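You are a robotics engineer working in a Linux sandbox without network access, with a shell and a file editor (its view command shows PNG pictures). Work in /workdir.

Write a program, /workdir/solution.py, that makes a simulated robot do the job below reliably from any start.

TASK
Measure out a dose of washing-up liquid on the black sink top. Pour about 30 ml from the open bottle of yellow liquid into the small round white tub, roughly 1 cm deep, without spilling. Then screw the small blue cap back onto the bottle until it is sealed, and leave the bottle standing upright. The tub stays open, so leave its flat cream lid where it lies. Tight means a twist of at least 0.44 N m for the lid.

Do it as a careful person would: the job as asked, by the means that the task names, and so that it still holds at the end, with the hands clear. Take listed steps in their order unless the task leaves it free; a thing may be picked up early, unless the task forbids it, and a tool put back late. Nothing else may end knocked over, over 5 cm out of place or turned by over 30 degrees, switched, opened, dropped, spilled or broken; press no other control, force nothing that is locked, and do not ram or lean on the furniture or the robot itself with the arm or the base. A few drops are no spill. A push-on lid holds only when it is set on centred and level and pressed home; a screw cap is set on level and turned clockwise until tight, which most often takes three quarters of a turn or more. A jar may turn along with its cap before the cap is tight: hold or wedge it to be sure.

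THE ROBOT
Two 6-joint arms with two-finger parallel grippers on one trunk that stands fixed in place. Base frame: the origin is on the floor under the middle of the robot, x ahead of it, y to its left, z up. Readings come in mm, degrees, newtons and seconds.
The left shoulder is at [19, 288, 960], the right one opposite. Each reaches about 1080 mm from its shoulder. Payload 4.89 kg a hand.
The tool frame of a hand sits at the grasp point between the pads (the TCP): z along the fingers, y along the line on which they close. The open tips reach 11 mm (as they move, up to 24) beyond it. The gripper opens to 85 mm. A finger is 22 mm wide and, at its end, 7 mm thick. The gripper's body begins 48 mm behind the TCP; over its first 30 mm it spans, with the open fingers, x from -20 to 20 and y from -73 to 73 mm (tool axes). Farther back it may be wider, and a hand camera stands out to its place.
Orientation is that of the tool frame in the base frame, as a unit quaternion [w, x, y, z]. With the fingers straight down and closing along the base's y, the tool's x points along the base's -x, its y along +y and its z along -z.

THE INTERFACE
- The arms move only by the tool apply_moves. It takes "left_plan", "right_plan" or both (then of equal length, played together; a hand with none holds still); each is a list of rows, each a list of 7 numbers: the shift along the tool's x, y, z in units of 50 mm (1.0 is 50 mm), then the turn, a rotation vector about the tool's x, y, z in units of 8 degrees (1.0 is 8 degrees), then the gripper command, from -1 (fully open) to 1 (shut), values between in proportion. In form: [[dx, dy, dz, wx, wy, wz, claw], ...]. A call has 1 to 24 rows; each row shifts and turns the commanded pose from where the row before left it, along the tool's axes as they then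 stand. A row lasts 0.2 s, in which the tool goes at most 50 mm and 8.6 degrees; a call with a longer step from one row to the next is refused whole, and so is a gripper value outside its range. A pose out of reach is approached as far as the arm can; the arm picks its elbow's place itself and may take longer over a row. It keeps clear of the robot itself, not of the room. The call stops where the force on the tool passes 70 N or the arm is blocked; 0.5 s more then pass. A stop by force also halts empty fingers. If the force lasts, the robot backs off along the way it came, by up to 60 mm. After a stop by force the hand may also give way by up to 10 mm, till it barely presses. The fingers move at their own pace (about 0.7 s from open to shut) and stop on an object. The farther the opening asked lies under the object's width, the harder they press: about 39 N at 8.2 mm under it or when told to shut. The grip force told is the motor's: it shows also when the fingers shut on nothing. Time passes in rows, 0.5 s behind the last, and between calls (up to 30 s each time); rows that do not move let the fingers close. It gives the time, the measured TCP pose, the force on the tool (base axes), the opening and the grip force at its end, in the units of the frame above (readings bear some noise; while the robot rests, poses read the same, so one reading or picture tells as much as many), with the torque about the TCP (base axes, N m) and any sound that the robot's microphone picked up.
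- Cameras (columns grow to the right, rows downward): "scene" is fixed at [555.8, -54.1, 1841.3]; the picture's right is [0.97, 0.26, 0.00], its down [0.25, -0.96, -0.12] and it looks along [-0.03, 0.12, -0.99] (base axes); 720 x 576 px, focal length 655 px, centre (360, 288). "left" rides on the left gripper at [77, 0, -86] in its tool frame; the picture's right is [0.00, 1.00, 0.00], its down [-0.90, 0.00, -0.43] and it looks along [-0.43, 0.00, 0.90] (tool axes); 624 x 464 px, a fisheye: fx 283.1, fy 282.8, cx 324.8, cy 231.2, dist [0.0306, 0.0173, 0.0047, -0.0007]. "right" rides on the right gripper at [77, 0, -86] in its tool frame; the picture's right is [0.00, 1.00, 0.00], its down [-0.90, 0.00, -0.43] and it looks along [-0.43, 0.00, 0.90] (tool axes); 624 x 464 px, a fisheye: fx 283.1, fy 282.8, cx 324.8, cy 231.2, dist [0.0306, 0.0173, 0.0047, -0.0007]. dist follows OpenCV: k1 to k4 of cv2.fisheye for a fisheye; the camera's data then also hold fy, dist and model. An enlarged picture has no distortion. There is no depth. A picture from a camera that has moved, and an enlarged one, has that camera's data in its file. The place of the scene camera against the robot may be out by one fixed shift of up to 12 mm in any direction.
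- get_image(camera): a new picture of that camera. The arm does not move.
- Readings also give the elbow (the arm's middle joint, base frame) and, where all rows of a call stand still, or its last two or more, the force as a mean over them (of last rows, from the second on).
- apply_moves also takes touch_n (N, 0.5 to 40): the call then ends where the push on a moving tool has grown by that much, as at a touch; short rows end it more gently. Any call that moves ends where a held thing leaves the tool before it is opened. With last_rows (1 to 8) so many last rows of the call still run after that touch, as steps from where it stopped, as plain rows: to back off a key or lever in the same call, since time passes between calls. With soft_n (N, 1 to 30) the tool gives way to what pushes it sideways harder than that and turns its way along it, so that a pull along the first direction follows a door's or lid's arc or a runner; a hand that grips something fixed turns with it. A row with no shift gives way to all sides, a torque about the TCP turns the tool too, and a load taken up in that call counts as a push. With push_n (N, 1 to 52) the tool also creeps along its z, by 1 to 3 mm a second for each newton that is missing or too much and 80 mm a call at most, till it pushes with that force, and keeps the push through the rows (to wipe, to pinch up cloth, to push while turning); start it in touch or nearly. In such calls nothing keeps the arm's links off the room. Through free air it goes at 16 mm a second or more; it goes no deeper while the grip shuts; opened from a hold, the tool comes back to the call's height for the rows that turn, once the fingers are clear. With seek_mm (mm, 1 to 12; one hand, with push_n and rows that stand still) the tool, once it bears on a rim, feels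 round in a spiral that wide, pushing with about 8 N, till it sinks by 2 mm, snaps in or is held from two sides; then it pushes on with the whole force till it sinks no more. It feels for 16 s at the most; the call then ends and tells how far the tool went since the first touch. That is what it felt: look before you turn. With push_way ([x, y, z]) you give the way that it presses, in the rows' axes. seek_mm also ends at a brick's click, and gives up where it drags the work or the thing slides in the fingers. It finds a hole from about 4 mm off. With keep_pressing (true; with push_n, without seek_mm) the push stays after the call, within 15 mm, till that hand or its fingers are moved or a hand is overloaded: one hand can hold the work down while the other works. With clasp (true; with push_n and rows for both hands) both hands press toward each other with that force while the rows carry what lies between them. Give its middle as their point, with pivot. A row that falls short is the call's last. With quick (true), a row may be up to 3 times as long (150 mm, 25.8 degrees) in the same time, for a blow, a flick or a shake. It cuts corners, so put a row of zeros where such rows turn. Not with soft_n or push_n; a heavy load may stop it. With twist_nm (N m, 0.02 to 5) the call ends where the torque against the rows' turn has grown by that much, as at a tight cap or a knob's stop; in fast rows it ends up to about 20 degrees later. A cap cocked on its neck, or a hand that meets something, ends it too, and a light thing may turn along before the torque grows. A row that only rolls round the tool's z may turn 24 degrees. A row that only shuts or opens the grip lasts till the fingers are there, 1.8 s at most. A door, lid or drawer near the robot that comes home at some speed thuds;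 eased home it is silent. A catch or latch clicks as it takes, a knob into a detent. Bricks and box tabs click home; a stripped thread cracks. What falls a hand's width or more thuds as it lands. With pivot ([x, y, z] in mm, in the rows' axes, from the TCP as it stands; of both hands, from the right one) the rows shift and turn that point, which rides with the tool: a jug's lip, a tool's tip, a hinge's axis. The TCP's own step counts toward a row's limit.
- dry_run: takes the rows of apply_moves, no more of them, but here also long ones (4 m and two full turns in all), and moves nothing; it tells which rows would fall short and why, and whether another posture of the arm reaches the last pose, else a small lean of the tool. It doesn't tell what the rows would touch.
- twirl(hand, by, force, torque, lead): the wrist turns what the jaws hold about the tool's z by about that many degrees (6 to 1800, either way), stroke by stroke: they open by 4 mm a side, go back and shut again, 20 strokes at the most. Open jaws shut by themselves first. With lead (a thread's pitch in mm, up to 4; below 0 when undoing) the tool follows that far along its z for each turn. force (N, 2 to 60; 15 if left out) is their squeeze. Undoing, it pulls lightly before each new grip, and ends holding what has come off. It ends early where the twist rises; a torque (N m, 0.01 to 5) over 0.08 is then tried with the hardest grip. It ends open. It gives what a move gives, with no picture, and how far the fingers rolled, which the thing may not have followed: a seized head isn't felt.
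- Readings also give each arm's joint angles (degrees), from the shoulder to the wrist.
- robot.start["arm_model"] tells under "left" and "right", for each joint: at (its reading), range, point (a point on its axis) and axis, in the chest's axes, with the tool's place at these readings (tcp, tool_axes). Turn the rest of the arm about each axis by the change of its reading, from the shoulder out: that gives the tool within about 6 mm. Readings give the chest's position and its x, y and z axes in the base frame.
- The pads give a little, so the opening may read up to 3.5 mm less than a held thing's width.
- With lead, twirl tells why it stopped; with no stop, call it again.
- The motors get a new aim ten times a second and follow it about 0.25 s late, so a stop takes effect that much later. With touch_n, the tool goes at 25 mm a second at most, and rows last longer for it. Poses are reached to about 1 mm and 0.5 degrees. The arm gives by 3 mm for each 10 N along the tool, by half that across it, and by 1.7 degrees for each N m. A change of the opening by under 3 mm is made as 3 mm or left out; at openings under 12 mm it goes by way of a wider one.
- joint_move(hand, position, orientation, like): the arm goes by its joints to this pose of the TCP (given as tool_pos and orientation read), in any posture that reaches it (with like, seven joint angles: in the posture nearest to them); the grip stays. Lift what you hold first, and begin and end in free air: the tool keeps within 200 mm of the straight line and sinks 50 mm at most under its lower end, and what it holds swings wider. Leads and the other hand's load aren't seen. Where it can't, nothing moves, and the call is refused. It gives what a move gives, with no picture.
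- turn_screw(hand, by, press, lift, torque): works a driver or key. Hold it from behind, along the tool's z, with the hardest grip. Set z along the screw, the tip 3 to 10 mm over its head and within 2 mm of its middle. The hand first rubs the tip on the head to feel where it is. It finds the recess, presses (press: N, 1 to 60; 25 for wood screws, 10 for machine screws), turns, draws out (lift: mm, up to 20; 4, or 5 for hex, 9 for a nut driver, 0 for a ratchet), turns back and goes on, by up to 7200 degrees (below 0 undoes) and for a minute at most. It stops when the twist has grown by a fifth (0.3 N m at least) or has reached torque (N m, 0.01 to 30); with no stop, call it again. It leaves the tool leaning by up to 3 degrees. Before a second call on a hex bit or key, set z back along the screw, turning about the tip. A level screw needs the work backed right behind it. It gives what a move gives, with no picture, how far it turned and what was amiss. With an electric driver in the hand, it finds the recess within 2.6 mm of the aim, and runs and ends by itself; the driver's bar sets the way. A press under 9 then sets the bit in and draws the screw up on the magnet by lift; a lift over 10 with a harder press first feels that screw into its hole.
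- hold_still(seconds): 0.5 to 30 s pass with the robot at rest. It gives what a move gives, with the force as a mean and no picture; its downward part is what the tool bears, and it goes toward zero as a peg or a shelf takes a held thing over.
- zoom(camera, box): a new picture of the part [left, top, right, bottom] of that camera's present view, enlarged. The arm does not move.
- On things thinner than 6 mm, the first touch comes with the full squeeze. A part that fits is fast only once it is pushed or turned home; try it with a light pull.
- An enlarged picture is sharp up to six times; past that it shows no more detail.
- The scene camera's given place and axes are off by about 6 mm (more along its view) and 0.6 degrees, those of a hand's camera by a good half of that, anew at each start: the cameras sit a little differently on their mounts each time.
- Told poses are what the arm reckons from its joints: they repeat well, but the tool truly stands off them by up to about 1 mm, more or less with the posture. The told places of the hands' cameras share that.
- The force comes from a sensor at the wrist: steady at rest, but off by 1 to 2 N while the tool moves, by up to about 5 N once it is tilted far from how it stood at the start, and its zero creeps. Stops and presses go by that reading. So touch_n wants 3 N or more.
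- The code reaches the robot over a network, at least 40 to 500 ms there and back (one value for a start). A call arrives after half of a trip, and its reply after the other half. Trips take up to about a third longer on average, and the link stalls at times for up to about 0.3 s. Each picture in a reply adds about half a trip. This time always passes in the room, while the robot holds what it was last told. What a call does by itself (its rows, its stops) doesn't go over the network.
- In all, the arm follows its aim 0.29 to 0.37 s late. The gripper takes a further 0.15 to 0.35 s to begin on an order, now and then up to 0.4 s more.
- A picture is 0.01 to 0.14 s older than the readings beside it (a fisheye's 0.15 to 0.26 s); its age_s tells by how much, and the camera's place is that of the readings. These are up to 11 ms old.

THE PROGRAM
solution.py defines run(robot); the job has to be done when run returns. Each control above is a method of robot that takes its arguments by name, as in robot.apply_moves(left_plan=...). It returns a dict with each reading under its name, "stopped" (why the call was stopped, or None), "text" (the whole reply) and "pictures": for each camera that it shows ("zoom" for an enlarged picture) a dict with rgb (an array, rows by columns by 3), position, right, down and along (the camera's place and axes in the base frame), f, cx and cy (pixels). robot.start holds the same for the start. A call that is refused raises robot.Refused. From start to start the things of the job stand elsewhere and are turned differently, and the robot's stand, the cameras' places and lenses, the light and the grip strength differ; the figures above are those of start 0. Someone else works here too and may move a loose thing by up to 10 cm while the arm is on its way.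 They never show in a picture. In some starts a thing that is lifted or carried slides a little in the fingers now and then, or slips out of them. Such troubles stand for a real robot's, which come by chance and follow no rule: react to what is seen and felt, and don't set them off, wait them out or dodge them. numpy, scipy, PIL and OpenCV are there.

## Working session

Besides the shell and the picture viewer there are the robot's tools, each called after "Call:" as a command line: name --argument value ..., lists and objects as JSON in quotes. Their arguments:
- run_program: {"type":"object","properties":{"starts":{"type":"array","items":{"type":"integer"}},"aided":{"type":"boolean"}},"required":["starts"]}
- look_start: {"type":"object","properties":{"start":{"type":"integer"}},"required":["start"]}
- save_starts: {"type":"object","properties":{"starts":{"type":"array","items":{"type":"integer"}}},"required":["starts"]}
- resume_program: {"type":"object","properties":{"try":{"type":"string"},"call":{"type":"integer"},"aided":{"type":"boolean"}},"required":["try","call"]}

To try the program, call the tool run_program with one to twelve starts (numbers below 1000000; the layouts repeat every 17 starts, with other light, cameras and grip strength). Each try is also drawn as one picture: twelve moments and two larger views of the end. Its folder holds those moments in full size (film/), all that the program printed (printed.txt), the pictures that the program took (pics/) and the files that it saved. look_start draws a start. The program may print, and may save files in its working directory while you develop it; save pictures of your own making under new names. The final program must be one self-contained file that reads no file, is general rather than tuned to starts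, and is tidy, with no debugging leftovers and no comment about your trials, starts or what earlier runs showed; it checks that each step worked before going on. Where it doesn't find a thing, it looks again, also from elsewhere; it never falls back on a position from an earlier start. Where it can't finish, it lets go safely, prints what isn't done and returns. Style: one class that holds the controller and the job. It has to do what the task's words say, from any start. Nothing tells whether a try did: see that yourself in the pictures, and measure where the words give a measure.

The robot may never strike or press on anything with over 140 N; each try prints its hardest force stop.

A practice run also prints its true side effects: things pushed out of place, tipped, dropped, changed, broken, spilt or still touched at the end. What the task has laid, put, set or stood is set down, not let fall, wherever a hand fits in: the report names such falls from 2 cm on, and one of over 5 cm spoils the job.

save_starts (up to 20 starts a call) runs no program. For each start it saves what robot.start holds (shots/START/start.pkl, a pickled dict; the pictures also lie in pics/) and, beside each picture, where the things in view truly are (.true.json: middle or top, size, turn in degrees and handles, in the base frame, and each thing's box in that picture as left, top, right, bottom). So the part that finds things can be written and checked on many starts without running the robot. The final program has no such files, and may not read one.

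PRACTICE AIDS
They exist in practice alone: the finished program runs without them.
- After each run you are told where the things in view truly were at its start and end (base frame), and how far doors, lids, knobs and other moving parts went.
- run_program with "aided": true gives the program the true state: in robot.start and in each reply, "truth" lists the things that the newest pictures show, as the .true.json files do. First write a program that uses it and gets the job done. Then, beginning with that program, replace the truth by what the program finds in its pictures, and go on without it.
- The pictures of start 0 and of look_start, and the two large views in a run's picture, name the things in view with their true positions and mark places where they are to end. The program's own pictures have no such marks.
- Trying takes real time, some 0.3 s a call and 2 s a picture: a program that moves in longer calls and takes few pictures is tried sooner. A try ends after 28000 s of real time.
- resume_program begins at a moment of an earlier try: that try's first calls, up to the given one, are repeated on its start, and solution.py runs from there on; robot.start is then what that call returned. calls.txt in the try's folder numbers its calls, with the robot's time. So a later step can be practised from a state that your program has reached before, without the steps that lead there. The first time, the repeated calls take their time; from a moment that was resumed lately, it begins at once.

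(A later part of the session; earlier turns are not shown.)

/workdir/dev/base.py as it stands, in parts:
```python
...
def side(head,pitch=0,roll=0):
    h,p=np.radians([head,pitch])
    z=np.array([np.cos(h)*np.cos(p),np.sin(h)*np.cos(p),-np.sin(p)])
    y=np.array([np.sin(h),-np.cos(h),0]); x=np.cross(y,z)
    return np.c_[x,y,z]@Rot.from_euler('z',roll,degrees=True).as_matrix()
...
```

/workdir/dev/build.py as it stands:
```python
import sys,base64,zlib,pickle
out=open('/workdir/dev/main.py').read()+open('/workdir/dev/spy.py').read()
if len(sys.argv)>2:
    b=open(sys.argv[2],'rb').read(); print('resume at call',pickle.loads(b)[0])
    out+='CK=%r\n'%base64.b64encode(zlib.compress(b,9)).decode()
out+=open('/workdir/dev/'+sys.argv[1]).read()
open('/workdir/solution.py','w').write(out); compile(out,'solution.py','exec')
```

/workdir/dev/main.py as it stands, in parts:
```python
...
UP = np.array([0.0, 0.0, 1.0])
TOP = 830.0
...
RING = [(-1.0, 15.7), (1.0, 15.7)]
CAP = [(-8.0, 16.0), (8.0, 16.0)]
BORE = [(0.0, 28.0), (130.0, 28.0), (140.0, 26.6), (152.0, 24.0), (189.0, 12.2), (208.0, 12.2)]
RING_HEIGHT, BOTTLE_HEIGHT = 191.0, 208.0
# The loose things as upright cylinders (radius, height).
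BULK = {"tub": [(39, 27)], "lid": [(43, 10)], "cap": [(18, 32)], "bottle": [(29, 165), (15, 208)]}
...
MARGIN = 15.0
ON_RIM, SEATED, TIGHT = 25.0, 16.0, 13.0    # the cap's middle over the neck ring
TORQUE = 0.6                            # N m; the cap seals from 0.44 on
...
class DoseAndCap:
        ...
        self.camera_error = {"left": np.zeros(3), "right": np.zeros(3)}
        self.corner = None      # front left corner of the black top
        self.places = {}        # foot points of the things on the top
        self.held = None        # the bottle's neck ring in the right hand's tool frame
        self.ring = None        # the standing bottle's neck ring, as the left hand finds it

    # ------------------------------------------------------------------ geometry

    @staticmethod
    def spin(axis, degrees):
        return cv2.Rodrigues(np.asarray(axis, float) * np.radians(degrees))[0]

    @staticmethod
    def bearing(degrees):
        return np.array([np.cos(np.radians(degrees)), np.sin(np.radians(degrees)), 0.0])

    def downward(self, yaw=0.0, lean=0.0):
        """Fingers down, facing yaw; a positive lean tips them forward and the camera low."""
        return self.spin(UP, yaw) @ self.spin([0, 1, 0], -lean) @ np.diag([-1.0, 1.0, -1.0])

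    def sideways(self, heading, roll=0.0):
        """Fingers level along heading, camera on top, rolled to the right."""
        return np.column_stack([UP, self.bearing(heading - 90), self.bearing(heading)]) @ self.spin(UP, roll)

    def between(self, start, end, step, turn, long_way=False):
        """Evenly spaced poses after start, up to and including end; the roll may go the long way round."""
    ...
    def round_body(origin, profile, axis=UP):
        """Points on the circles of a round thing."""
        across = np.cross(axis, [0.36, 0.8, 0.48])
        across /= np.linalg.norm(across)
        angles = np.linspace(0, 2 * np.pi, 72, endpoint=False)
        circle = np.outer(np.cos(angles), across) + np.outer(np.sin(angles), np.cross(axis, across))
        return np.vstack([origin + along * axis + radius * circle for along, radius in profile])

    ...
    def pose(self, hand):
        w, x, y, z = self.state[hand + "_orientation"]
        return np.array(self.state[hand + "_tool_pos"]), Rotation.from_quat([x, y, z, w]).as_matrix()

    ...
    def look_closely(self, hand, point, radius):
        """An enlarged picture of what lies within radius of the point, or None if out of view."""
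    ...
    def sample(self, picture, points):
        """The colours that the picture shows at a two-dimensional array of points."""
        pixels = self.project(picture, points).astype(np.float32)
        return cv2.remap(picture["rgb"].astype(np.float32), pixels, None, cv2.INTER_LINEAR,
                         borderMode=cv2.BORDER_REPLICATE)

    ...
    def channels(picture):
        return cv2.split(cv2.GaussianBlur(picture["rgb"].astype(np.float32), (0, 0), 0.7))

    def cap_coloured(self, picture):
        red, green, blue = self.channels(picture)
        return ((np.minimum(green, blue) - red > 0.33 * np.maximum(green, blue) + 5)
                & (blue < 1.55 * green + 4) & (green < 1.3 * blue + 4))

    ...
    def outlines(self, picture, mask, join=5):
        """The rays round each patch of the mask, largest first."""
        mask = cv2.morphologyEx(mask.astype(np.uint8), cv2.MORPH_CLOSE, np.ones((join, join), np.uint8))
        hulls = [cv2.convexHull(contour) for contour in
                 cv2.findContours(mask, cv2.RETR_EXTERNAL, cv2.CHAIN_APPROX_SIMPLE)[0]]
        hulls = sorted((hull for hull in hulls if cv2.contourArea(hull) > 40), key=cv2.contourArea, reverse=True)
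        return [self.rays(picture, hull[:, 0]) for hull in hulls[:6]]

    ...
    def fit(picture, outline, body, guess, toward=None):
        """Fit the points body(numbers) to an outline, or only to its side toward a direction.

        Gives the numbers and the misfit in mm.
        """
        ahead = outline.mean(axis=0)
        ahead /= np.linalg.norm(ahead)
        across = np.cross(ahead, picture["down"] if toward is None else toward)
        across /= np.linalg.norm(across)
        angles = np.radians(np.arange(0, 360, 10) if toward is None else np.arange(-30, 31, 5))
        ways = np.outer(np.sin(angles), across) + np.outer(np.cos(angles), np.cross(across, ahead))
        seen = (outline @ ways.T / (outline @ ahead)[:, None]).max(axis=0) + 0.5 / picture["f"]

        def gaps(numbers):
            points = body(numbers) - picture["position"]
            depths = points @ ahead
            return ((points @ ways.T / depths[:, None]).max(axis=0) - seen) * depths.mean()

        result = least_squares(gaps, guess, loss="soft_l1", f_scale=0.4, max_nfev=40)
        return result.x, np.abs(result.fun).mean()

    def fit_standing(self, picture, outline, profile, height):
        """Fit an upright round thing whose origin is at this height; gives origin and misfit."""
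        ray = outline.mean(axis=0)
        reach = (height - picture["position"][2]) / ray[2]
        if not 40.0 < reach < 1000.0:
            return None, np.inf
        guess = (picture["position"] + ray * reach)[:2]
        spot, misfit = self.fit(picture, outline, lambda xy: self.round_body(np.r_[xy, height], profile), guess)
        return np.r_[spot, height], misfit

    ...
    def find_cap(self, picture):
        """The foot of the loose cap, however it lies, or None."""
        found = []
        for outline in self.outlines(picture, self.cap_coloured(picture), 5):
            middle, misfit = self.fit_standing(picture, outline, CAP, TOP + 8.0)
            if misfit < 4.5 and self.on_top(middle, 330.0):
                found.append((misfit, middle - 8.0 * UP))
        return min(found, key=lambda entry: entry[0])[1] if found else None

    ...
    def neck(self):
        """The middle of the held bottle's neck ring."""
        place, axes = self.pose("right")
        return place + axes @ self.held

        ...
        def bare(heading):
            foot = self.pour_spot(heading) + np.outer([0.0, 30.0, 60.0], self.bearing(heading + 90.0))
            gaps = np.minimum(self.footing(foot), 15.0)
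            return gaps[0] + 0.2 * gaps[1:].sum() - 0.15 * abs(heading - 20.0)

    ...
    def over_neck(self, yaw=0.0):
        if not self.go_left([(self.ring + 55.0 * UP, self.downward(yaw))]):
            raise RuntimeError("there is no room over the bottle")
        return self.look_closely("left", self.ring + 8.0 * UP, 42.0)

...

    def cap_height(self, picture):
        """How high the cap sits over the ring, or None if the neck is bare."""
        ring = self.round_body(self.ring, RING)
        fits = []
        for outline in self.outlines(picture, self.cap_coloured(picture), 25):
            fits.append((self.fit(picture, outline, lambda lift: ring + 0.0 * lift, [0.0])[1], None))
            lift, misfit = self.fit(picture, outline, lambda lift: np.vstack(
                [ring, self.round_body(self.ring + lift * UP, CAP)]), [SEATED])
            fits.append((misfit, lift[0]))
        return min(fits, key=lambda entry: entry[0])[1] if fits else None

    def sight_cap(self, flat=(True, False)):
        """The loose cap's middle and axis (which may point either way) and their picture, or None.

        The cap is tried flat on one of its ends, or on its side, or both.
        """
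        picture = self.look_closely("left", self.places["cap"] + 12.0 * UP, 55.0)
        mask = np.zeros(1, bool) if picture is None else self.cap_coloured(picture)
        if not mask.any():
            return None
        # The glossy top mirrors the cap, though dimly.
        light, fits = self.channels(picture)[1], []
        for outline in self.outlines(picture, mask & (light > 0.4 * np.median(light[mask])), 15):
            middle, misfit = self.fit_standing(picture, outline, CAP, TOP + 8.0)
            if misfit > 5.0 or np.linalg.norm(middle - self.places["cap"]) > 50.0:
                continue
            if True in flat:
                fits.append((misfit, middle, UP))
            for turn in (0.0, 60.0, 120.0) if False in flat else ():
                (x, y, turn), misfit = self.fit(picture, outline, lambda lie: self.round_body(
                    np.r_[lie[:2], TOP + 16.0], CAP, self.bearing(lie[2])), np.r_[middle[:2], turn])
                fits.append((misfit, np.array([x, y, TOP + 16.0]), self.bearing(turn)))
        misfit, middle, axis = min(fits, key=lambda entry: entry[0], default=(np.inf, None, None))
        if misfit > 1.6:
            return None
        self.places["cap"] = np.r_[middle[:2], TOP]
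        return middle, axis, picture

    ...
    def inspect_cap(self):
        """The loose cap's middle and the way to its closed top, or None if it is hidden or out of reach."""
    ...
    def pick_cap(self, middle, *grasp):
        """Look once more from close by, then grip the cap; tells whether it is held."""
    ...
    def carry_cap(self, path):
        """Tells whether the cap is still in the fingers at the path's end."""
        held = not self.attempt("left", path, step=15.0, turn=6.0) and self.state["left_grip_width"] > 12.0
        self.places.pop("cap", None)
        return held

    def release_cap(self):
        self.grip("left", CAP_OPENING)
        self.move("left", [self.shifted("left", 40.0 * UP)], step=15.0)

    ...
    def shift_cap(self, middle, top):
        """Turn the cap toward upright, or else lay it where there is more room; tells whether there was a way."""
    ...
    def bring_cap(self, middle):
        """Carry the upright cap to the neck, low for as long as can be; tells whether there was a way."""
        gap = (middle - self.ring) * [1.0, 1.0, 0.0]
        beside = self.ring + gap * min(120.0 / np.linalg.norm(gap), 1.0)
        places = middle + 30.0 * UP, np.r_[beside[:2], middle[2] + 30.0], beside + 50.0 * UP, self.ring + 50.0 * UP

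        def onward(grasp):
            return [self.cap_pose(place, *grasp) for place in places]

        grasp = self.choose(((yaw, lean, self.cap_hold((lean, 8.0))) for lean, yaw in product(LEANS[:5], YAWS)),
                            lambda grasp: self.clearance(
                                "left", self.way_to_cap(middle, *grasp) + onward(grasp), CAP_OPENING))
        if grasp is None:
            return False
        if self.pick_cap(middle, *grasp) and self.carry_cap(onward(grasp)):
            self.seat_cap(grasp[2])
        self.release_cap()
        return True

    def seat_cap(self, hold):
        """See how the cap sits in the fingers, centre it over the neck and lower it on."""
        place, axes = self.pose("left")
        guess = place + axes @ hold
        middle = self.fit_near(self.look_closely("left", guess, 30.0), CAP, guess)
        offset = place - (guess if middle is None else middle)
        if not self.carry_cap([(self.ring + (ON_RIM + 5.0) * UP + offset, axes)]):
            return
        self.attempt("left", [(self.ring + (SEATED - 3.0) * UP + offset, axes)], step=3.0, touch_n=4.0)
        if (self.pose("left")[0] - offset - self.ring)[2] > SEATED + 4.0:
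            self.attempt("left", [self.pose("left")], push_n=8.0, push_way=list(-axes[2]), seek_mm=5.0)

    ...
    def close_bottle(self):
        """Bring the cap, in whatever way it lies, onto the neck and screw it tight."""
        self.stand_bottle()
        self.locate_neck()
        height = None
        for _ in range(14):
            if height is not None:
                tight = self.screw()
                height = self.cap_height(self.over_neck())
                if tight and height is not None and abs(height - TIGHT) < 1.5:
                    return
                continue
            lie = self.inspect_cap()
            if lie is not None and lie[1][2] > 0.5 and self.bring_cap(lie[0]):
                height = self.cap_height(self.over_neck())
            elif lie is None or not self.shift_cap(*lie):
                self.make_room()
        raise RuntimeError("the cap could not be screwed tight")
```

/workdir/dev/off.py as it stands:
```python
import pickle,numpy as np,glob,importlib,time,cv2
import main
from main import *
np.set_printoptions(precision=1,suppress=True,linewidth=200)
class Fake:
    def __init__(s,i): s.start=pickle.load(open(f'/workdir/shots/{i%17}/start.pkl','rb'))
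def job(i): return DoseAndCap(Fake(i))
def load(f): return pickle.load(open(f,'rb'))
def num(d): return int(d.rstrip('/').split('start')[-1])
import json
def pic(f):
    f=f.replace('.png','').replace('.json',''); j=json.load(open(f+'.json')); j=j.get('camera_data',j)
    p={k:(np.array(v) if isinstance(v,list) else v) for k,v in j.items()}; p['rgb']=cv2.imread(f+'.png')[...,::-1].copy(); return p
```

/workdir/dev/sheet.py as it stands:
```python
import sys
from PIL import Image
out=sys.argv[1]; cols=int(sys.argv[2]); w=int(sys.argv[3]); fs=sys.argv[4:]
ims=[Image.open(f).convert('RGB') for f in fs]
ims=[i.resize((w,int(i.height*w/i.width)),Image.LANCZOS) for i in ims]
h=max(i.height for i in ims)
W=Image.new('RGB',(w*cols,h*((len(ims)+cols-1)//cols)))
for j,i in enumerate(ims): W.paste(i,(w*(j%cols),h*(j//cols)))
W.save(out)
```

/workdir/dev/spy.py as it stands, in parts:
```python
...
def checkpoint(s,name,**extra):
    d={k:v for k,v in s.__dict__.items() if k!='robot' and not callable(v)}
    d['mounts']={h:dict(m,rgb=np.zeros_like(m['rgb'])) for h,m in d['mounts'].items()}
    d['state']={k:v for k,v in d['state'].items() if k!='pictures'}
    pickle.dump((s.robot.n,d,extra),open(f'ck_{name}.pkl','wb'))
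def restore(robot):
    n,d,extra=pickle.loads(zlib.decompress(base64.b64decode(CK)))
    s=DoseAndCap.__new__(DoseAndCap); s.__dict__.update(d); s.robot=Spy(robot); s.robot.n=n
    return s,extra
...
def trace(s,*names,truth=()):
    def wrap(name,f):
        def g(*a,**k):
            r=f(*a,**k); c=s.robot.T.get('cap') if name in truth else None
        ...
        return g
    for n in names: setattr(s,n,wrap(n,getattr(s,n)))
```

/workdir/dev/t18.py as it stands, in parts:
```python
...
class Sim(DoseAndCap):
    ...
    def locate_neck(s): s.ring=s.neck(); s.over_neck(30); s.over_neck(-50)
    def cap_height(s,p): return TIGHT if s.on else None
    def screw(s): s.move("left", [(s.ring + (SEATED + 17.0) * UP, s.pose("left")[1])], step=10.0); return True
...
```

View /workdir/pics/a.png

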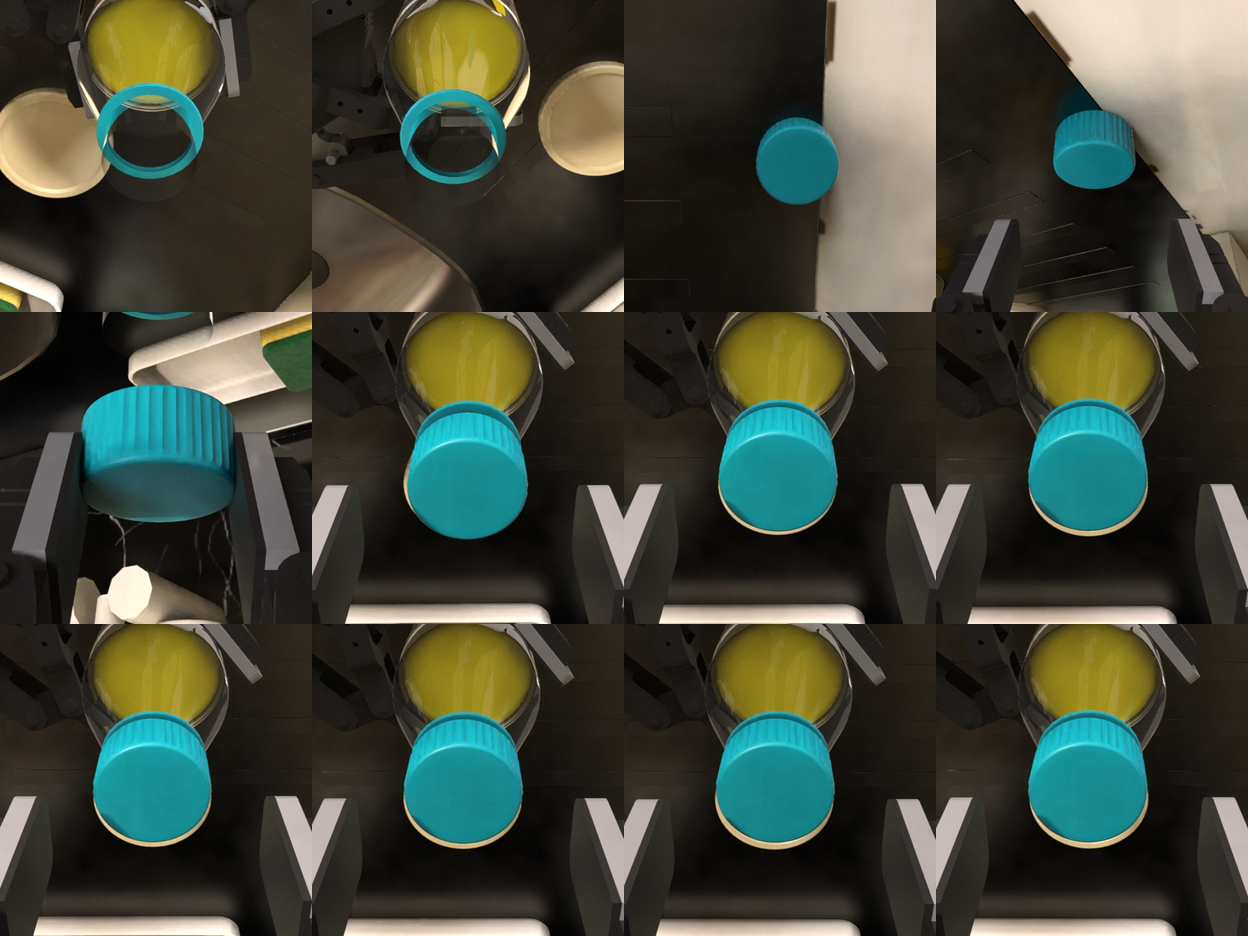

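```bash
cd /workdir/dev; cat > t20.py <<'E'
from off import *
s=job(14); P='../runs/023_start14/pics/'
print(open(P+'114_zoom.json').read()[:600]); 
import os; print([f for f in os.listdir(P) if f.startswith('114')])
err=np.array([.4,2.2,-.1])
def lp(n,yaw,lean):
    p=pic(P+n+'_zoom'); p['position']=p['position']+s.downward(yaw,lean)@err; return p
for prof in ([(-8,16),(8,16)],[(-8,15.8),(8,15.8)],[(-8,15.8),(6.8,15.8),(8,14.6)],[(-8,15.7),(6.5,15.7),(7.5,15.2),(8,14.2)],[(-7,15.7),(-8,15),(7,15.7),(8,14.8)]):
    print(prof)
    for n,yaw,lean,g in (('099',0,0,[570,170,838.]),('103',-30,30,[570,170,838.]),('114',-30,30,[640.5,-43.3,1071.])):
        p=lp(n,yaw,lean); m=s.cap_coloured(p); L=s.channels(p)[1]; m&=L>.4*np.median(L[m])
        o=s.outlines(p,m,15)[0]; x,mis=s.fit(p,o,lambda c:s.round_body(c,prof),np.array(g)); print('  ',n,x-g,'%.2f'%mis,end='')
    print()
    for n in ('121','130','140','149'):
        p=lp(n,0,0); o=s.outlines(p,s.cap_coloured(p),25)[0]
        x,mis=s.fit(p,o,lambda v:np.vstack([s.round_body(np.r_[v[:2],1021],RING),s.round_body(np.r_[v[:2],1021+v[2]],prof)]),np.array([640,-44,16.])); print('  ',n,x,'%.2f'%mis,end='')
    print()
E
python t20.py
```

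```text
{"position": [470.2, 228.6, 928.7], "right": [0.5017, 0.865, -0.0015], "down": [0.4906, -0.283, 0.8242], "along": [0.7125, -0.4142, -0.5663], "f": 746.5, "cx": 327.0, "cy": 347.5, "age_s": 0.163}
['114_zoom.png', '114_zoom.json']
[(-8, 16), (8, 16)]
   099 [  75.9 -222.6  158.7] 1.03   103 [ 3.1  0.1 -4.7] 0.07   114 [ -66.9  211.5 -235.9] 0.11
   121 [692.6 -72.2  27.4] 3.05   130 [640.2 -44.   13.8] 0.19   140 [639.8 -44.4  10.2] 0.14   149 [639.6 -44.7  10.1] 0.13
[(-8, 15.8), (8, 15.8)]
   099 [  75.3 -221.8  160.4] 1.03   103 [ 2.5 -0.  -2.8] 0.07   114 [ -67.8  212.1 -235.1] 0.11
   121 [692.6 -72.2  27.5] 3.09   130 [640.2 -43.9  14.1] 0.17   140 [639.8 -44.4  10.6] 0.13   149 [639.5 -44.7  10.6] 0.14
[(-8, 15.8), (6.8, 15.8), (8, 14.6)]
   099 [  74.8 -221.1  162.9] 0.94   103 [ 2.2 -0.  -0.9] 0.06   114 [ -69.4  213.1 -233.1] 0.12
   121 [692.6 -72.2  28.2] 3.13   130 [640.2 -43.9  15.3] 0.17   140 [639.8 -44.4  11.8] 0.13   149 [639.5 -44.7  11.8] 0.14
[(-8, 15.7), (6.5, 15.7), (7.5, 15.2), (8, 14.2)]
   099 [  74.4 -220.5  164.3] 0.94   103 [ 1.8 -0.1  0.5] 0.06   114 [ -70.   213.4 -232.6] 0.11
   121 [692.6 -72.2  28.3] 3.13   130 [640.2 -43.9  15.6] 0.14   140 [639.8 -44.4  12.1] 0.11   149 [639.5 -44.7  12.1] 0.13
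[(-7, 15.7), (-8, 15), (7, 15.7), (8, 14.8)]
   099 [  74.2 -220.2  164.4] 0.90   103 [ 1.7 -0.1  0.2] 0.07   114 [ -70.9  214.  -232.2] 0.13
   121 [692.6 -72.2  28.1] 3.14   130 [640.2 -44.   15.3] 0.16   140 [639.8 -44.4  11.8] 0.13   149 [639.5 -44.7  11.8] 0.14
```

```bash
cd /workdir/dev; sed -i "s/(('099',0,0,\[570,170,838.\]),('103',-30,30,\[570,170,838.\]),('114',-30,30,/(('103',0,0,[570,170,838.]),('114',-30,30,[570,170,838.]),('121',-30,30,/; s/for n in ('121','130'/for n in ('130'/; /114_zoom.json/d; /import os/d" t20.py; python t20.py; python - <<'E'
from off import *
s=job(14); P='../runs/023_start14/pics/'
for n,yaw in (('096',30),('099',-50)):
    p=pic(P+n+'_zoom'); o=s.outlines(p,s.cap_coloured(p),15)[0]
    for r in (15.7,16.0): print(n,r,s.fit(p,o,lambda c:s.round_body(c,[(-1,r),(1,r)]),np.array([640,-44,1021.])))
E
```

```text
[(-8, 16), (8, 16)]
   103 [ 2.   0.2 -4.5] 0.07   114 [ 3.6 -1.8 -2.9] 0.11   121 [ 5.6 -2.9 -4.3] 0.64
   130 [640.2 -44.   13.8] 0.19   140 [639.8 -44.4  10.2] 0.14   149 [639.6 -44.7  10.1] 0.13
[(-8, 15.8), (8, 15.8)]
   103 [ 1.4  0.1 -2.6] 0.07   114 [ 2.7 -1.2 -2.1] 0.11   121 [ 4.7 -2.3 -3.7] 0.63
   130 [640.2 -43.9  14.1] 0.17   140 [639.8 -44.4  10.6] 0.13   149 [639.5 -44.7  10.6] 0.14
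[(-8, 15.8), (6.8, 15.8), (8, 14.6)]
   103 [ 1.   0.1 -0.7] 0.06   114 [ 1.1 -0.2 -0.1] 0.12   121 [ 3.2 -1.4 -2.5] 0.59
   130 [640.2 -43.9  15.3] 0.17   140 [639.8 -44.4  11.8] 0.13   149 [639.5 -44.7  11.8] 0.14
[(-8, 15.7), (6.5, 15.7), (7.5, 15.2), (8, 14.2)]
   103 [0.7 0.  0.7] 0.06   114 [0.5 0.1 0.4] 0.11   121 [ 2.5 -1.  -2.1] 0.58
   130 [640.2 -43.9  15.6] 0.14   140 [639.8 -44.4  12.1] 0.11   149 [639.5 -44.7  12.1] 0.13
[(-7, 15.7), (-8, 15), (7, 15.7), (8, 14.8)]
   103 [0.5 0.  0.4] 0.07   114 [-0.4  0.7  0.8] 0.13   121 [ 1.8 -0.6 -2.1] 0.62
   130 [640.2 -44.   15.3] 0.16   140 [639.8 -44.4  11.8] 0.13   149 [639.5 -44.7  11.8] 0.14
096 15.7 (array([ 642. ,  -45. , 1020.8]), np.float64(0.12002905791947427))
096 16.0 (array([ 643.2,  -44.3, 1018.2]), np.float64(0.12064236066842524))
099 15.7 (array([ 639.1,  -45. , 1020.9]), np.float64(0.13807827589649002))
099 16.0 (array([ 639.9,  -46.2, 1018.3]), np.float64(0.13827415447064387))
```

```bash
cd /workdir/dev; python - <<'E'
s=open('main.py').read()
s=s.replace("CAP = [(-8.0, 16.0), (8.0, 16.0)]","CAP = [(-8.0, 15.7), (6.5, 15.7), (7.5, 15.2), (8.0, 14.2)]")
s=s.replace("ON_RIM, SEATED, TIGHT = 25.0, 16.0, 13.0 ","ON_RIM, SEATED, TIGHT = 25.0, 16.0, 12.5 ")
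a=s.index("    def cap_height"); b=s.index("    def sight_cap")
s=s[:a]+'''    def cap_height(self):
        """How high the cap's middle sits over the ring, or None if the neck is bare."""
        def ring(numbers):
            return self.round_body(np.r_[numbers[:2], self.ring[2]], RING)

        def capped(numbers):
            return np.vstack([ring(numbers), self.round_body(np.r_[numbers[:2], self.ring[2] + numbers[2]], CAP)])

        picture = self.over_neck()
        fits = [self.fit(picture, outline, body, guess)
                for outline in self.outlines(picture, self.cap_coloured(picture), 25)
                for body, guess in ((ring, self.ring[:2]), (capped, np.r_[self.ring[:2], SEATED]))]
        fits = [fit for fit in fits if np.linalg.norm(fit[0][:2] - self.ring[:2]) < 12.0]
        if not fits:
            raise RuntimeError("the bottle's neck is not seen")
        numbers = min(fits, key=lambda fit: fit[1])[0]
        return numbers[2] if len(numbers) > 2 and numbers[2] > 6.0 else None

    def cap_outlines(self, picture):
        """The cap-coloured outlines in a close picture, without their dim mirror images in the top."""
        mask = np.zeros(1, bool) if picture is None else self.cap_coloured(picture)
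        if not mask.any():
            return []
        light = self.channels(picture)[1]
        return self.outlines(picture, mask & (light > 0.4 * np.median(light[mask])), 15)

'''+s[b:]
s=s.replace('''        picture = self.look_closely("left", self.places["cap"] + 12.0 * UP, 55.0)
        mask = np.zeros(1, bool) if picture is None else self.cap_coloured(picture)
        if not mask.any():
            return None
        # The glossy top mirrors the cap, though dimly.
        light, fits = self.channels(picture)[1], []
        for outline in self.outlines(picture, mask & (light > 0.4 * np.median(light[mask])), 15):
''','''        picture, fits = self.look_closely("left", self.places["cap"] + 12.0 * UP, 55.0), []
        for outline in self.cap_outlines(picture):
''')
s=s.replace("self.cap_height(self.over_neck())","self.cap_height()")
s=s.replace('''        if self.pick_cap(middle, *grasp) and self.carry_cap(onward(grasp)):
            self.seat_cap(grasp[2])
        self.release_cap()
''','''        if self.pick_cap(middle, *grasp):
            before = self.cap_in_hand(grasp[2])
            if self.carry_cap(onward(grasp)):
                self.seat_cap(grasp[2] + self.cap_in_hand(grasp[2]) - before)
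        self.release_cap()
''')
a=s.index("    def seat_cap"); b=s.index("        if not self.carry_cap([(self.ring + (ON_RIM")
s=s[:a]+'''    def cap_in_hand(self, hold):
        """The held cap's middle in the tool frame, as the picture has it."""
        place, axes = self.pose("left")
        picture = self.look_closely("left", place + axes @ hold, 30.0)
        for outline in self.cap_outlines(picture)[:1]:
            seen, misfit = self.fit(picture, outline, lambda hold: self.round_body(place + axes @ hold, CAP), hold)
            if misfit < 2.0:
                return seen
        return hold

    def seat_cap(self, hold):
        """Centre the held cap over the neck and lower it on; if it rests on the rim, feel for the neck."""
        axes = self.pose("left")[1]
        offset = -axes @ hold
'''+s[b:]
open('main.py','w').write(s)
t=open('t18.py').read().replace("def cap_height(s,p): return","def cap_in_hand(s,h): return h\n    def cap_height(s): s.over_neck(); return"); open('t18.py','w').write(t)
E
cat > hook7.py <<'E'
def run(robot):
    s,x=restore(robot); robot=s.robot; T=robot.T; t0=time.time()
    trace(s,'sight_cap','closed_end','pick_cap','carry_cap','cap_in_hand','seat_cap','cap_height','screw','make_room','shift_cap','survey',truth=('sight_cap','cap_height','cap_in_hand'))
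    m,top=s.inspect_cap(); s.shift_cap(m,-UP)
    m,top=s.inspect_cap(); checkpoint(s,'side')
    away=top*np.sign(top[0]); s.shift_cap(m,away)
    m,top=s.inspect_cap(); checkpoint(s,'inv')
    s.shift_cap(m,-UP)
    m,top=s.inspect_cap(); away=top*np.sign(top[0]); s.shift_cap(m,away)
    m,top=s.inspect_cap()
    print('calls',robot.n,'real %.0f'%(time.time()-t0))
E
python build.py hook7.py ../runs/023_start14/ck_neck.pkl
```

```text
resume at call 81
```

Call:
resume_program --try "023_start14" --call 17 --aided true

```text
start 14: the program crashed; ended at 25 s after 7 calls; force stops 0; side effects: detergent is still touched; picture: runs/024_start14/film.png
truly, at the start (base frame, mm): detergent bottle middle [583.0, 44.0, 934.0], turned -155.0 degrees; food tub middle [531.0, -127.0, 844.0], turned 83.0 degrees; silicone spoon middle [550.0, 398.0, 965.0], turned -90.0 degrees; air fryer timer dial middle [748.0, 297.0, 1066.0], turned to 0.0 degrees (shut 0.0, open 270.0); silicone spoon middle [503.0, 445.0, 966.0], turned 180.0 degrees; air fryer temperature dial middle [748.0, 387.0, 1066.0], turned to 0.0 degrees (shut 0.0, open 270.0); silicone spoon middle [597.0, 445.0, 965.0], turned 0.0 degrees; silicone spoon middle [550.0, 490.0, 961.0], turned 89.0 degrees; squashed roll of baking paper middle [830.0, 390.0, 1176.0], turned -90.0 degrees; lid middle [570.0, 170.0, 838.0], turned -90.0 degrees; utensil pot middle [550.0, 445.0, 898.0], turned -90.0 degrees; white cloth middle [545.0, 599.0, 1264.0], its own corners [[448.0, 604.0, 955.0], [642.0, 595.0, 947.0], [653.0, 615.0, 1160.0], [446.0, 605.0, 1156.0]], 3% lying open; air fryer basket middle [804.0, 342.0, 922.0], slid to 0.0 (shut 0.0, open 145.0)
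truly, at the end (base frame, mm): detergent bottle middle [583.0, 43.0, 934.0], turned -156.0 degrees; food tub middle [531.0, -127.0, 844.0], turned 83.0 degrees; lid middle [570.0, 170.0, 838.0], turned -90.0 degrees; lid middle [770.0, -50.0, 835.0], turned -90.0 degrees; silicone spoon middle [503.0, 445.0, 966.0], turned 180.0 degrees; air fryer timer dial middle [748.0, 297.0, 1066.0], turned to 0.0 degrees (shut 0.0, open 270.0); soap dispenser middle [920.0, 90.0, 898.0], turned -90.0 degrees; soap dispenser pump middle [920.0, 100.0, 988.0], slid to -0.0 (shut 0.0, open 13.0); silicone spoon middle [550.0, 398.0, 965.0], turned -90.0 degrees; air fryer basket middle [804.0, 342.0, 922.0], slid to 0.0 (shut 0.0, open 145.0); sponge middle [928.0, -60.0, 850.0]; silicone spoon middle [550.0, 490.0, 961.0], turned 89.0 degrees; plastic tray middle [928.0, -100.0, 841.0], turned -90.0 degrees; utensil pot middle [550.0, 445.0, 898.0], turned -90.0 degrees; air fryer temperature dial middle [748.0, 387.0, 1066.0], turned to 0.0 degrees (shut 0.0, open 270.0); silicone spoon middle [597.0, 445.0, 965.0], turned 0.0 degrees
truly, parts that move: air fryer timer dial turns from 0 (shut) to 270 (open) degrees: 0 at the start, 0 to 0 on the way, 0 at the end; air fryer temperature dial turns from 0 (shut) to 270 (open) degrees: 0 at the start, 0 to 0 on the way, 0 at the end; air fryer basket slides from 0 (shut) to 145 (open) mm: 0 at the start, 0 to 0 on the way, 0 at the end; kitchen tap lever turns from 0 (shut) to 90 (open) degrees: 0 at the start, 0 to 0 on the way, 0 at the end; soap dispenser pump slides from 0 (shut) to 13 (open) mm: -0 at the start, -0 to -0 on the way, -0 at the end
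Traceback (most recent call last):
  File "solution.py", line 1156, in run
    m,top=s.inspect_cap(); s.shift_cap(m,-UP)
          ~~~~~~~~~~~~~^^
  File "solution.py", line 929, in inspect_cap
    if "cap" not in self.places and not self.survey("cap") or not self.view_cap(UP, 27.0):
                                                                  ~~~~~~~~~~~~~^^^^^^^^^^
  File "solution.py", line 924, in view_cap
    return self.go_left(filter(near_axis, poses))
           ~~~~~~~~~~~~^^^^^^^^^^^^^^^^^^^^^^^^^^
  File "solution.py", line 504, in go_left
    self.move("left", path)
    ~~~~~~~~~^^^^^^^^^^^^^^
  File "solution.py", line 168, in move
    raise RuntimeError(f"the {hand} hand did not reach its place")
RuntimeError: the left hand did not reach its place
```

```bash
cd /workdir/runs; head -3 023_start14/calls.txt; sed -n '15,19p;79,83p' 023_start14/calls.txt; ls
```

```text
1 1.8 s apply_moves
2 1.9 s dry_run
3 4.3 s apply_moves
15 21.1 s apply_moves
16 21.1 s zoom
17 21.3 s zoom
18 21.4 s zoom
19 21.5 s dry_run
79 113.6 s dry_run
80 117.6 s apply_moves
81 117.7 s zoom
82 117.8 s dry_run
83 121.8 s apply_moves
002_start4
003_start4
004_start4
005_start5
006_start10
007_start11
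007_start14
007_start2
007_start7
008_start2
010_start3
011_start17
011_start23
011_start26
011_start30
011_start32
011_start33
012_start33
013_start3
013_start33
014_start3
015_start33
016_start10
016_start11
016_start14
016_start2
016_start4
016_start5
017_start11
018_start11
019_start14
020_start11
020_start14
020_start33
020_start5
021_start33
022_start14
023_start14
024_start14
```

Call:
resume_program --try "023_start14" --call 81 --aided true

```text
start 14: the program ran to its end; ended at 211 s after 81 calls; force stops 0; side effects: detergent is still touched; picture: runs/025_start14/film.png
truly, at the start (base frame, mm): detergent bottle middle [583.0, 44.0, 934.0], turned -155.0 degrees; food tub middle [531.0, -127.0, 844.0], turned 83.0 degrees; silicone spoon middle [550.0, 398.0, 965.0], turned -90.0 degrees; air fryer timer dial middle [748.0, 297.0, 1066.0], turned to 0.0 degrees (shut 0.0, open 270.0); silicone spoon middle [503.0, 445.0, 966.0], turned 180.0 degrees; air fryer temperature dial middle [748.0, 387.0, 1066.0], turned to 0.0 degrees (shut 0.0, open 270.0); silicone spoon middle [597.0, 445.0, 965.0], turned 0.0 degrees; silicone spoon middle [550.0, 490.0, 961.0], turned 89.0 degrees; squashed roll of baking paper middle [830.0, 390.0, 1176.0], turned -90.0 degrees; lid middle [570.0, 170.0, 838.0], turned -90.0 degrees; utensil pot middle [550.0, 445.0, 898.0], turned -90.0 degrees; white cloth middle [545.0, 599.0, 1264.0], its own corners [[448.0, 604.0, 955.0], [642.0, 595.0, 947.0], [653.0, 615.0, 1160.0], [446.0, 605.0, 1156.0]], 3% lying open; air fryer basket middle [804.0, 342.0, 922.0], slid to 0.0 (shut 0.0, open 145.0)
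truly, at the end (base frame, mm): detergent bottle middle [640.0, -44.0, 934.0], turned -146.0 degrees; food tub middle [531.0, -127.0, 844.0], turned 83.0 degrees; lid middle [600.0, 97.0, 838.0], turned 86.0 degrees; lid middle [770.0, -50.0, 835.0], turned -90.0 degrees; air fryer timer dial middle [748.0, 297.0, 1066.0], turned to 0.0 degrees (shut 0.0, open 270.0); sponge middle [928.0, -60.0, 850.0]; soap dispenser middle [920.0, 90.0, 898.0], turned -90.0 degrees; soap dispenser pump middle [920.0, 100.0, 988.0], slid to -0.0 (shut 0.0, open 13.0); air fryer basket middle [804.0, 342.0, 922.0], slid to 0.0 (shut 0.0, open 145.0); plastic tray middle [928.0, -100.0, 841.0], turned -90.0 degrees; silicone spoon middle [550.0, 398.0, 965.0], turned -90.0 degrees; air fryer temperature dial middle [748.0, 387.0, 1066.0], turned to 0.0 degrees (shut 0.0, open 270.0); silicone spoon middle [597.0, 445.0, 965.0], turned 0.0 degrees; utensil pot middle [550.0, 445.0, 898.0], turned -90.0 degrees; silicone spoon middle [503.0, 445.0, 966.0], turned 180.0 degrees; silicone spoon middle [550.0, 490.0, 961.0], turned 89.0 degrees
truly, parts that move: air fryer timer dial turns from 0 (shut) to 270 (open) degrees: 0 at the start, 0 to 0 on the way, 0 at the end; air fryer temperature dial turns from 0 (shut) to 270 (open) degrees: 0 at the start, 0 to 0 on the way, 0 at the end; air fryer basket slides from 0 (shut) to 145 (open) mm: 0 at the start, 0 to 0 on the way, 0 at the end; soap dispenser pump slides from 0 (shut) to 13 (open) mm: -0 at the start, -0 to -0 on the way, -0 at the end
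#84 122s sight_cap  -> ([570.8 170. 838. ],[0. 0. 1.],pic) T[570.0, 170.0, 838.0] t0
#84 122s closed_end  -> [0. 0. 1.] 
#90 127s sight_cap  -> ([570.5 170. 838. ],[0. 0. 1.],pic) T[570.0, 170.0, 838.0] t0
#92 130s pick_cap ([570.8 170. 838. ],0,35,[ 4.1 0. 21.6]) -> True 
#94 139s carry_cap  -> True 
#97 144s shift_cap  -> True 
#101 153s sight_cap  -> ([601.9 98.4 846. ],[-1. -0.3 0. ],pic) T[602.0, 98.0, 846.0] t90
#104 155s sight_cap  -> ([601.  98.1 846. ],[-1. -0.3 0. ],pic) T[602.0, 98.0, 846.0] t90
#104 155s closed_end  -> [-1. -0.3 0. ] 
#130 166s sight_cap  -> ([602.4 98. 846. ],[-1. -0.3 0. ],pic) T[602.0, 98.0, 846.0] t90
#132 169s pick_cap ([601.  98.1 846. ],195.4,0,[-4.4 0. 10. ]) -> True 
#133 174s carry_cap  -> True 
#136 178s shift_cap  -> True 
#140 188s sight_cap  -> ([600.5 97. 838. ],[0. 0. 1.],pic) T[600.0, 97.0, 838.0] t180
#140 188s closed_end  -> [-0. -0. -1.] 
#146 193s sight_cap  -> None T[600.0, 97.0, 838.0] t180
#146 193s pick_cap ([600.5 97. 838. ],0,35,[ 4.1 0. 21.6]) -> False 
#148 195s shift_cap  -> True 
#151 200s sight_cap  -> ([600.1 96.9 838. ],[0. 0. 1.],pic) T[600.0, 97.0, 838.0] t180
#151 200s closed_end  -> [-0. -0. -1.] 
#157 205s sight_cap  -> None T[600.0, 97.0, 838.0] t180
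#157 205s pick_cap ([600.1 96.9 838. ],0.0,25,[-1.3 0. 23.2]) -> False 
#159 207s shift_cap  -> True 
#162 211s sight_cap  -> ([600.5 96.9 838. ],[0. 0. 1.],pic) T[600.0, 97.0, 838.0] t180
#162 211s closed_end  -> [-0. -0. -1.] 
calls 162 real 177
```

```bash
cd /workdir/dev; P=../runs/025_start14/pics; ls $P | grep png | tr '\n' ' '; python sheet.py ../pics/a.png 4 312 $(ls $P/*.png | sed -n 3,10p)
```

```text
100_zoom.png 104_zoom.png 110_zoom.png 125_zoom.png 128_zoom.png 155_zoom.png 167_zoom.png 173_zoom.png 179_zoom.png 186_zoom.png 191_zoom.png 
```

View /workdir/pics/a.png

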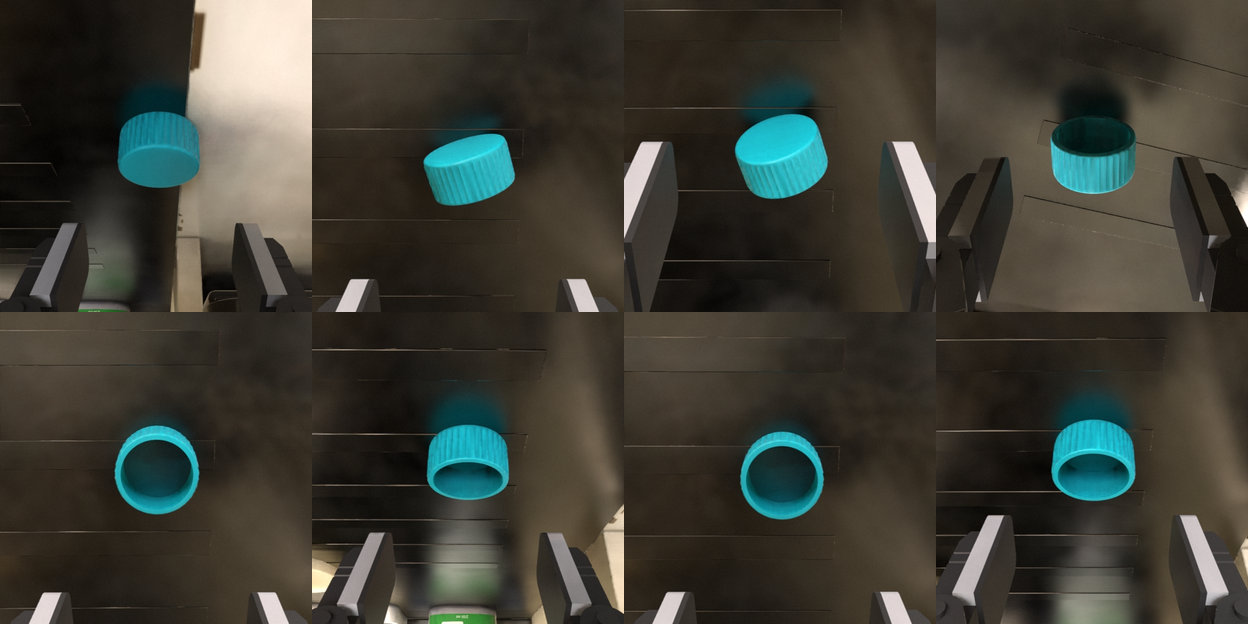

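```bash
cd /workdir/dev; grep -n "toward" main.py; python - <<'E'
s=open('main.py').read()
a=s.index("    @staticmethod\n    def fit(picture"); b=s.index("        seen = (outline @ ways.T")
s=s[:a]+'''    @staticmethod
    def fit(picture, outline, body, guess, sides=ALL_ROUND):
        """Fit the points body(numbers) to these sides of an outline; gives the numbers and the misfit in mm."""
        ahead = outline.mean(axis=0)
        ahead /= np.linalg.norm(ahead)
        across = np.cross(ahead, UP + 0.05 * picture["down"])
        across /= np.linalg.norm(across)
        angles = np.radians(sides)
        ways = np.outer(np.sin(angles), across) + np.outer(np.cos(angles), np.cross(across, ahead))
'''+s[b:]
s=s.replace("def fit_standing(self, picture, outline, profile, height):","def fit_standing(self, picture, outline, profile, height, sides=ALL_ROUND):")
s=s.replace("lambda xy: self.round_body(np.r_[xy, height], profile), guess)","lambda xy: self.round_body(np.r_[xy, height], profile), guess, sides)")
s=s.replace("# The loose things as upright","""# Sides of an outline, as angles from its upper side. The glossy top mirrors a thing under its lower side,
# and the fingers hide the flanks of a held one.
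ALL_ROUND = tuple(range(0, 360, 10))
UPPER_SIDE = tuple(range(-80, 81, 5))
BOTH_ENDS = tuple(range(-40, 41, 5)) + tuple(range(140, 221, 5))
# The loose things as upright""")
s=s.replace("self.fit_standing(picture, outline, CAP, TOP + 8.0)\n            if misfit > 5.0","self.fit_standing(picture, outline, CAP, TOP + 8.0, UPPER_SIDE)\n            if misfit > 5.0")
s=s.replace("np.r_[middle[:2], turn])","np.r_[middle[:2], turn], UPPER_SIDE)")
open('main.py','w').write(s)
E
cat > t21.py <<'E'
from off import *
s=job(14); err=np.array([.4,2.2,-.1])
def lp(f):
    p=pic(f+'_zoom'); m=s.mounts['left']; r=np.array(p['right']); yaw=np.degrees(np.arctan2(r[1],r[0]))-90
    p['position']=p['position']+s.downward(yaw)@err; return p
A='../runs/025_start14/pics/'; B='../runs/023_start14/pics/'; C='../runs/022_start14/pics/'
for f,g in [(B+'103',(570,170)),(B+'114',(570,170)),(C+'103',(570,170)),(A+'110',(570,170))]+[(A+n,(602,98)) for n in ('125','128','155')]+[(A+n,(600,97)) for n in('167','173','179','186')]:
    p=lp(f); s.look_closely=lambda *a:p; out=[]
    o=s.cap_outlines(p)[0]; mid,mis=s.fit_standing(p,o,CAP,838.,UPPER_SIDE); best=(9,)
    for turn in (0,60,120):
        x,mi=s.fit(p,o,lambda lie:s.round_body(np.r_[lie[:2],846],CAP,s.bearing(lie[2])),np.r_[mid[:2],turn],UPPER_SIDE); best=min(best,(mi,*x))
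    r=[]
    for mm,ax in ((mid,UP),(np.r_[best[1:3],846],s.bearing(best[3]))):
        facing = ax*np.sign(ax@(p["position"]-mm)); radii=(3.,6.,9.,14.2,15.)
        L=s.sample(p,s.round_body(mm,[(8.,q) for q in radii],facing).reshape(5,-1,3))[...,1:].mean(axis=2); r.append(np.median(L[:3])/np.median(L[3:].max(axis=0)))
    print(f[-16:],'flat %.2f'%mis,mid[:2]-g,'side %.2f'%best[0],np.array(best[1:3])-g,'%.0f'%best[3],'dark %.2f %.2f'%tuple(r))
p=lp(B+'121'); o=s.cap_outlines(p)[0]; g=np.array([640.5,-43.3,1071.]); R=s.downward(-30,30)
for sides in (ALL_ROUND,BOTH_ENDS):
    print(s.fit(p,o,lambda v:s.round_body(g+R@v,CAP),np.zeros(3),sides), s.fit(p,o,lambda v:s.round_body(g+R@np.r_[v[:3]],CAP,s.spin(R[:,1],v[3])@UP),np.zeros(4),sides))
E
python t21.py
```

```text
360:    def fit(picture, outline, body, guess, toward=None):
361:        """Fit the points body(numbers) to an outline, or only to its side toward a direction.
367:        across = np.cross(ahead, picture["down"] if toward is None else toward)
369:        angles = np.radians(np.arange(0, 360, 10) if toward is None else np.arange(-30, 31, 5))
991:        toward = np.degrees(np.arctan2(top[1], top[0]))
993:        return ([(toward + yaw + skew, lean, end, self.cap_reach(90.0 - abs(end - lean)))
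995:                [(toward + yaw, lean, lean, 16.0) for lean, yaw in product(LEANS, (0, 90, 180, 270))])
1003:        """Turn the cap toward upright, or else lay it where there is more room; tells whether there was a way."""
start14/pics/103 flat 0.03 [1.  0.1] side 0.86 [-0.2 -2.3] -40 dark 0.99 1.00
start14/pics/114 flat 0.10 [ 1.6 -0.3] side 0.21 [-13.9   9.1] 148 dark 1.05 1.04
start14/pics/103 flat 0.06 [1.  0.3] side 0.40 [-4.6 -3.1] 37 dark 0.98 1.09
start14/pics/110 flat 0.08 [ 1.2 -0. ] side 0.29 [-19.5   0.5] -1 dark 1.04 1.12
start14/pics/125 flat 1.20 [ 2.1 -0.5] side 0.10 [1.  0.6] 15 dark 1.43 0.99
start14/pics/128 flat 0.63 [ 5.9 -0.2] side 0.09 [0.2 0.3] 15 dark 0.99 1.00
start14/pics/155 flat 0.59 [-4.7 -1.3] side 0.04 [0.7 0. ] 196 dark 1.55 0.65
start14/pics/167 flat 0.10 [ 1.5 -0.2] side 0.92 [0.4 2. ] 39 dark 0.30 0.52
start14/pics/173 flat 0.24 [ 2.7 -0.2] side 0.42 [-18.4  -0. ] -0 dark 1.38 3.09
start14/pics/179 flat 0.09 [ 1.3 -0.2] side 0.89 [0.  1.9] 40 dark 0.30 0.44
start14/pics/186 flat 0.19 [2.4 0.1] side 0.23 [-12.    0.4] -1 dark 0.87 3.14
(array([-1.4,  0.4,  3. ]), np.float64(0.5809934323174605)) (array([-2. ,  0.5,  3.8, -2.1]), np.float64(0.5751982251101593))
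(array([-0.8,  0.4,  1.8]), np.float64(0.3494771301224777)) (array([-2.2,  0.5,  3.9, -2.5]), np.float64(0.3460507463830387))
```

```bash
cd /workdir/dev; cat >> t21.py <<'E'
print()
tiles=[]
for f,flat in [(B+'103',1),(B+'114',1),(C+'103',1),(C+'124',1),(A+'110',1),(A+'125',0),(A+'128',0),(A+'155',0),(A+'167',1),(A+'173',1),(A+'179',1),(A+'186',1)]:
    p=lp(f); s.look_closely=lambda *a:p; s.places={'cap':np.array([585,135,830.])}; mm,ax,_=s.sight_cap([bool(flat)])
    facing = ax*np.sign(ax@(p["position"]-mm)); v=p['position']-mm; ang=np.degrees(np.arccos(facing@v/np.linalg.norm(v)))
    radii=np.arange(2.,12.1,2)
    L=s.sample(p,s.round_body(mm,[(8.,q) for q in radii],facing).reshape(len(radii),-1,3))[...,1:].mean(axis=2)
    allL=s.channels(p)[1][s.cap_coloured(p)]
    print(f[-16:],'%.0f'%ang,'%.2f'%(np.percentile(L,10)/np.percentile(L,90)),'%.2f'%(np.percentile(L,20)/np.percentile(allL,85)))
E
python t21.py | tail -12
```

```text
start14/pics/103 17 0.97 1.00
start14/pics/114 52 0.93 0.95
start14/pics/103 35 0.96 1.00
start14/pics/124 39 0.97 1.01
start14/pics/110 57 0.90 0.91
start14/pics/125 73 0.90 1.00
start14/pics/128 58 0.90 0.98
start14/pics/155 58 0.62 0.14
start14/pics/167 17 0.37 0.25
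start14/pics/173 57 0.50 0.52
start14/pics/179 17 0.35 0.25
start14/pics/186 50 0.44 0.43
```

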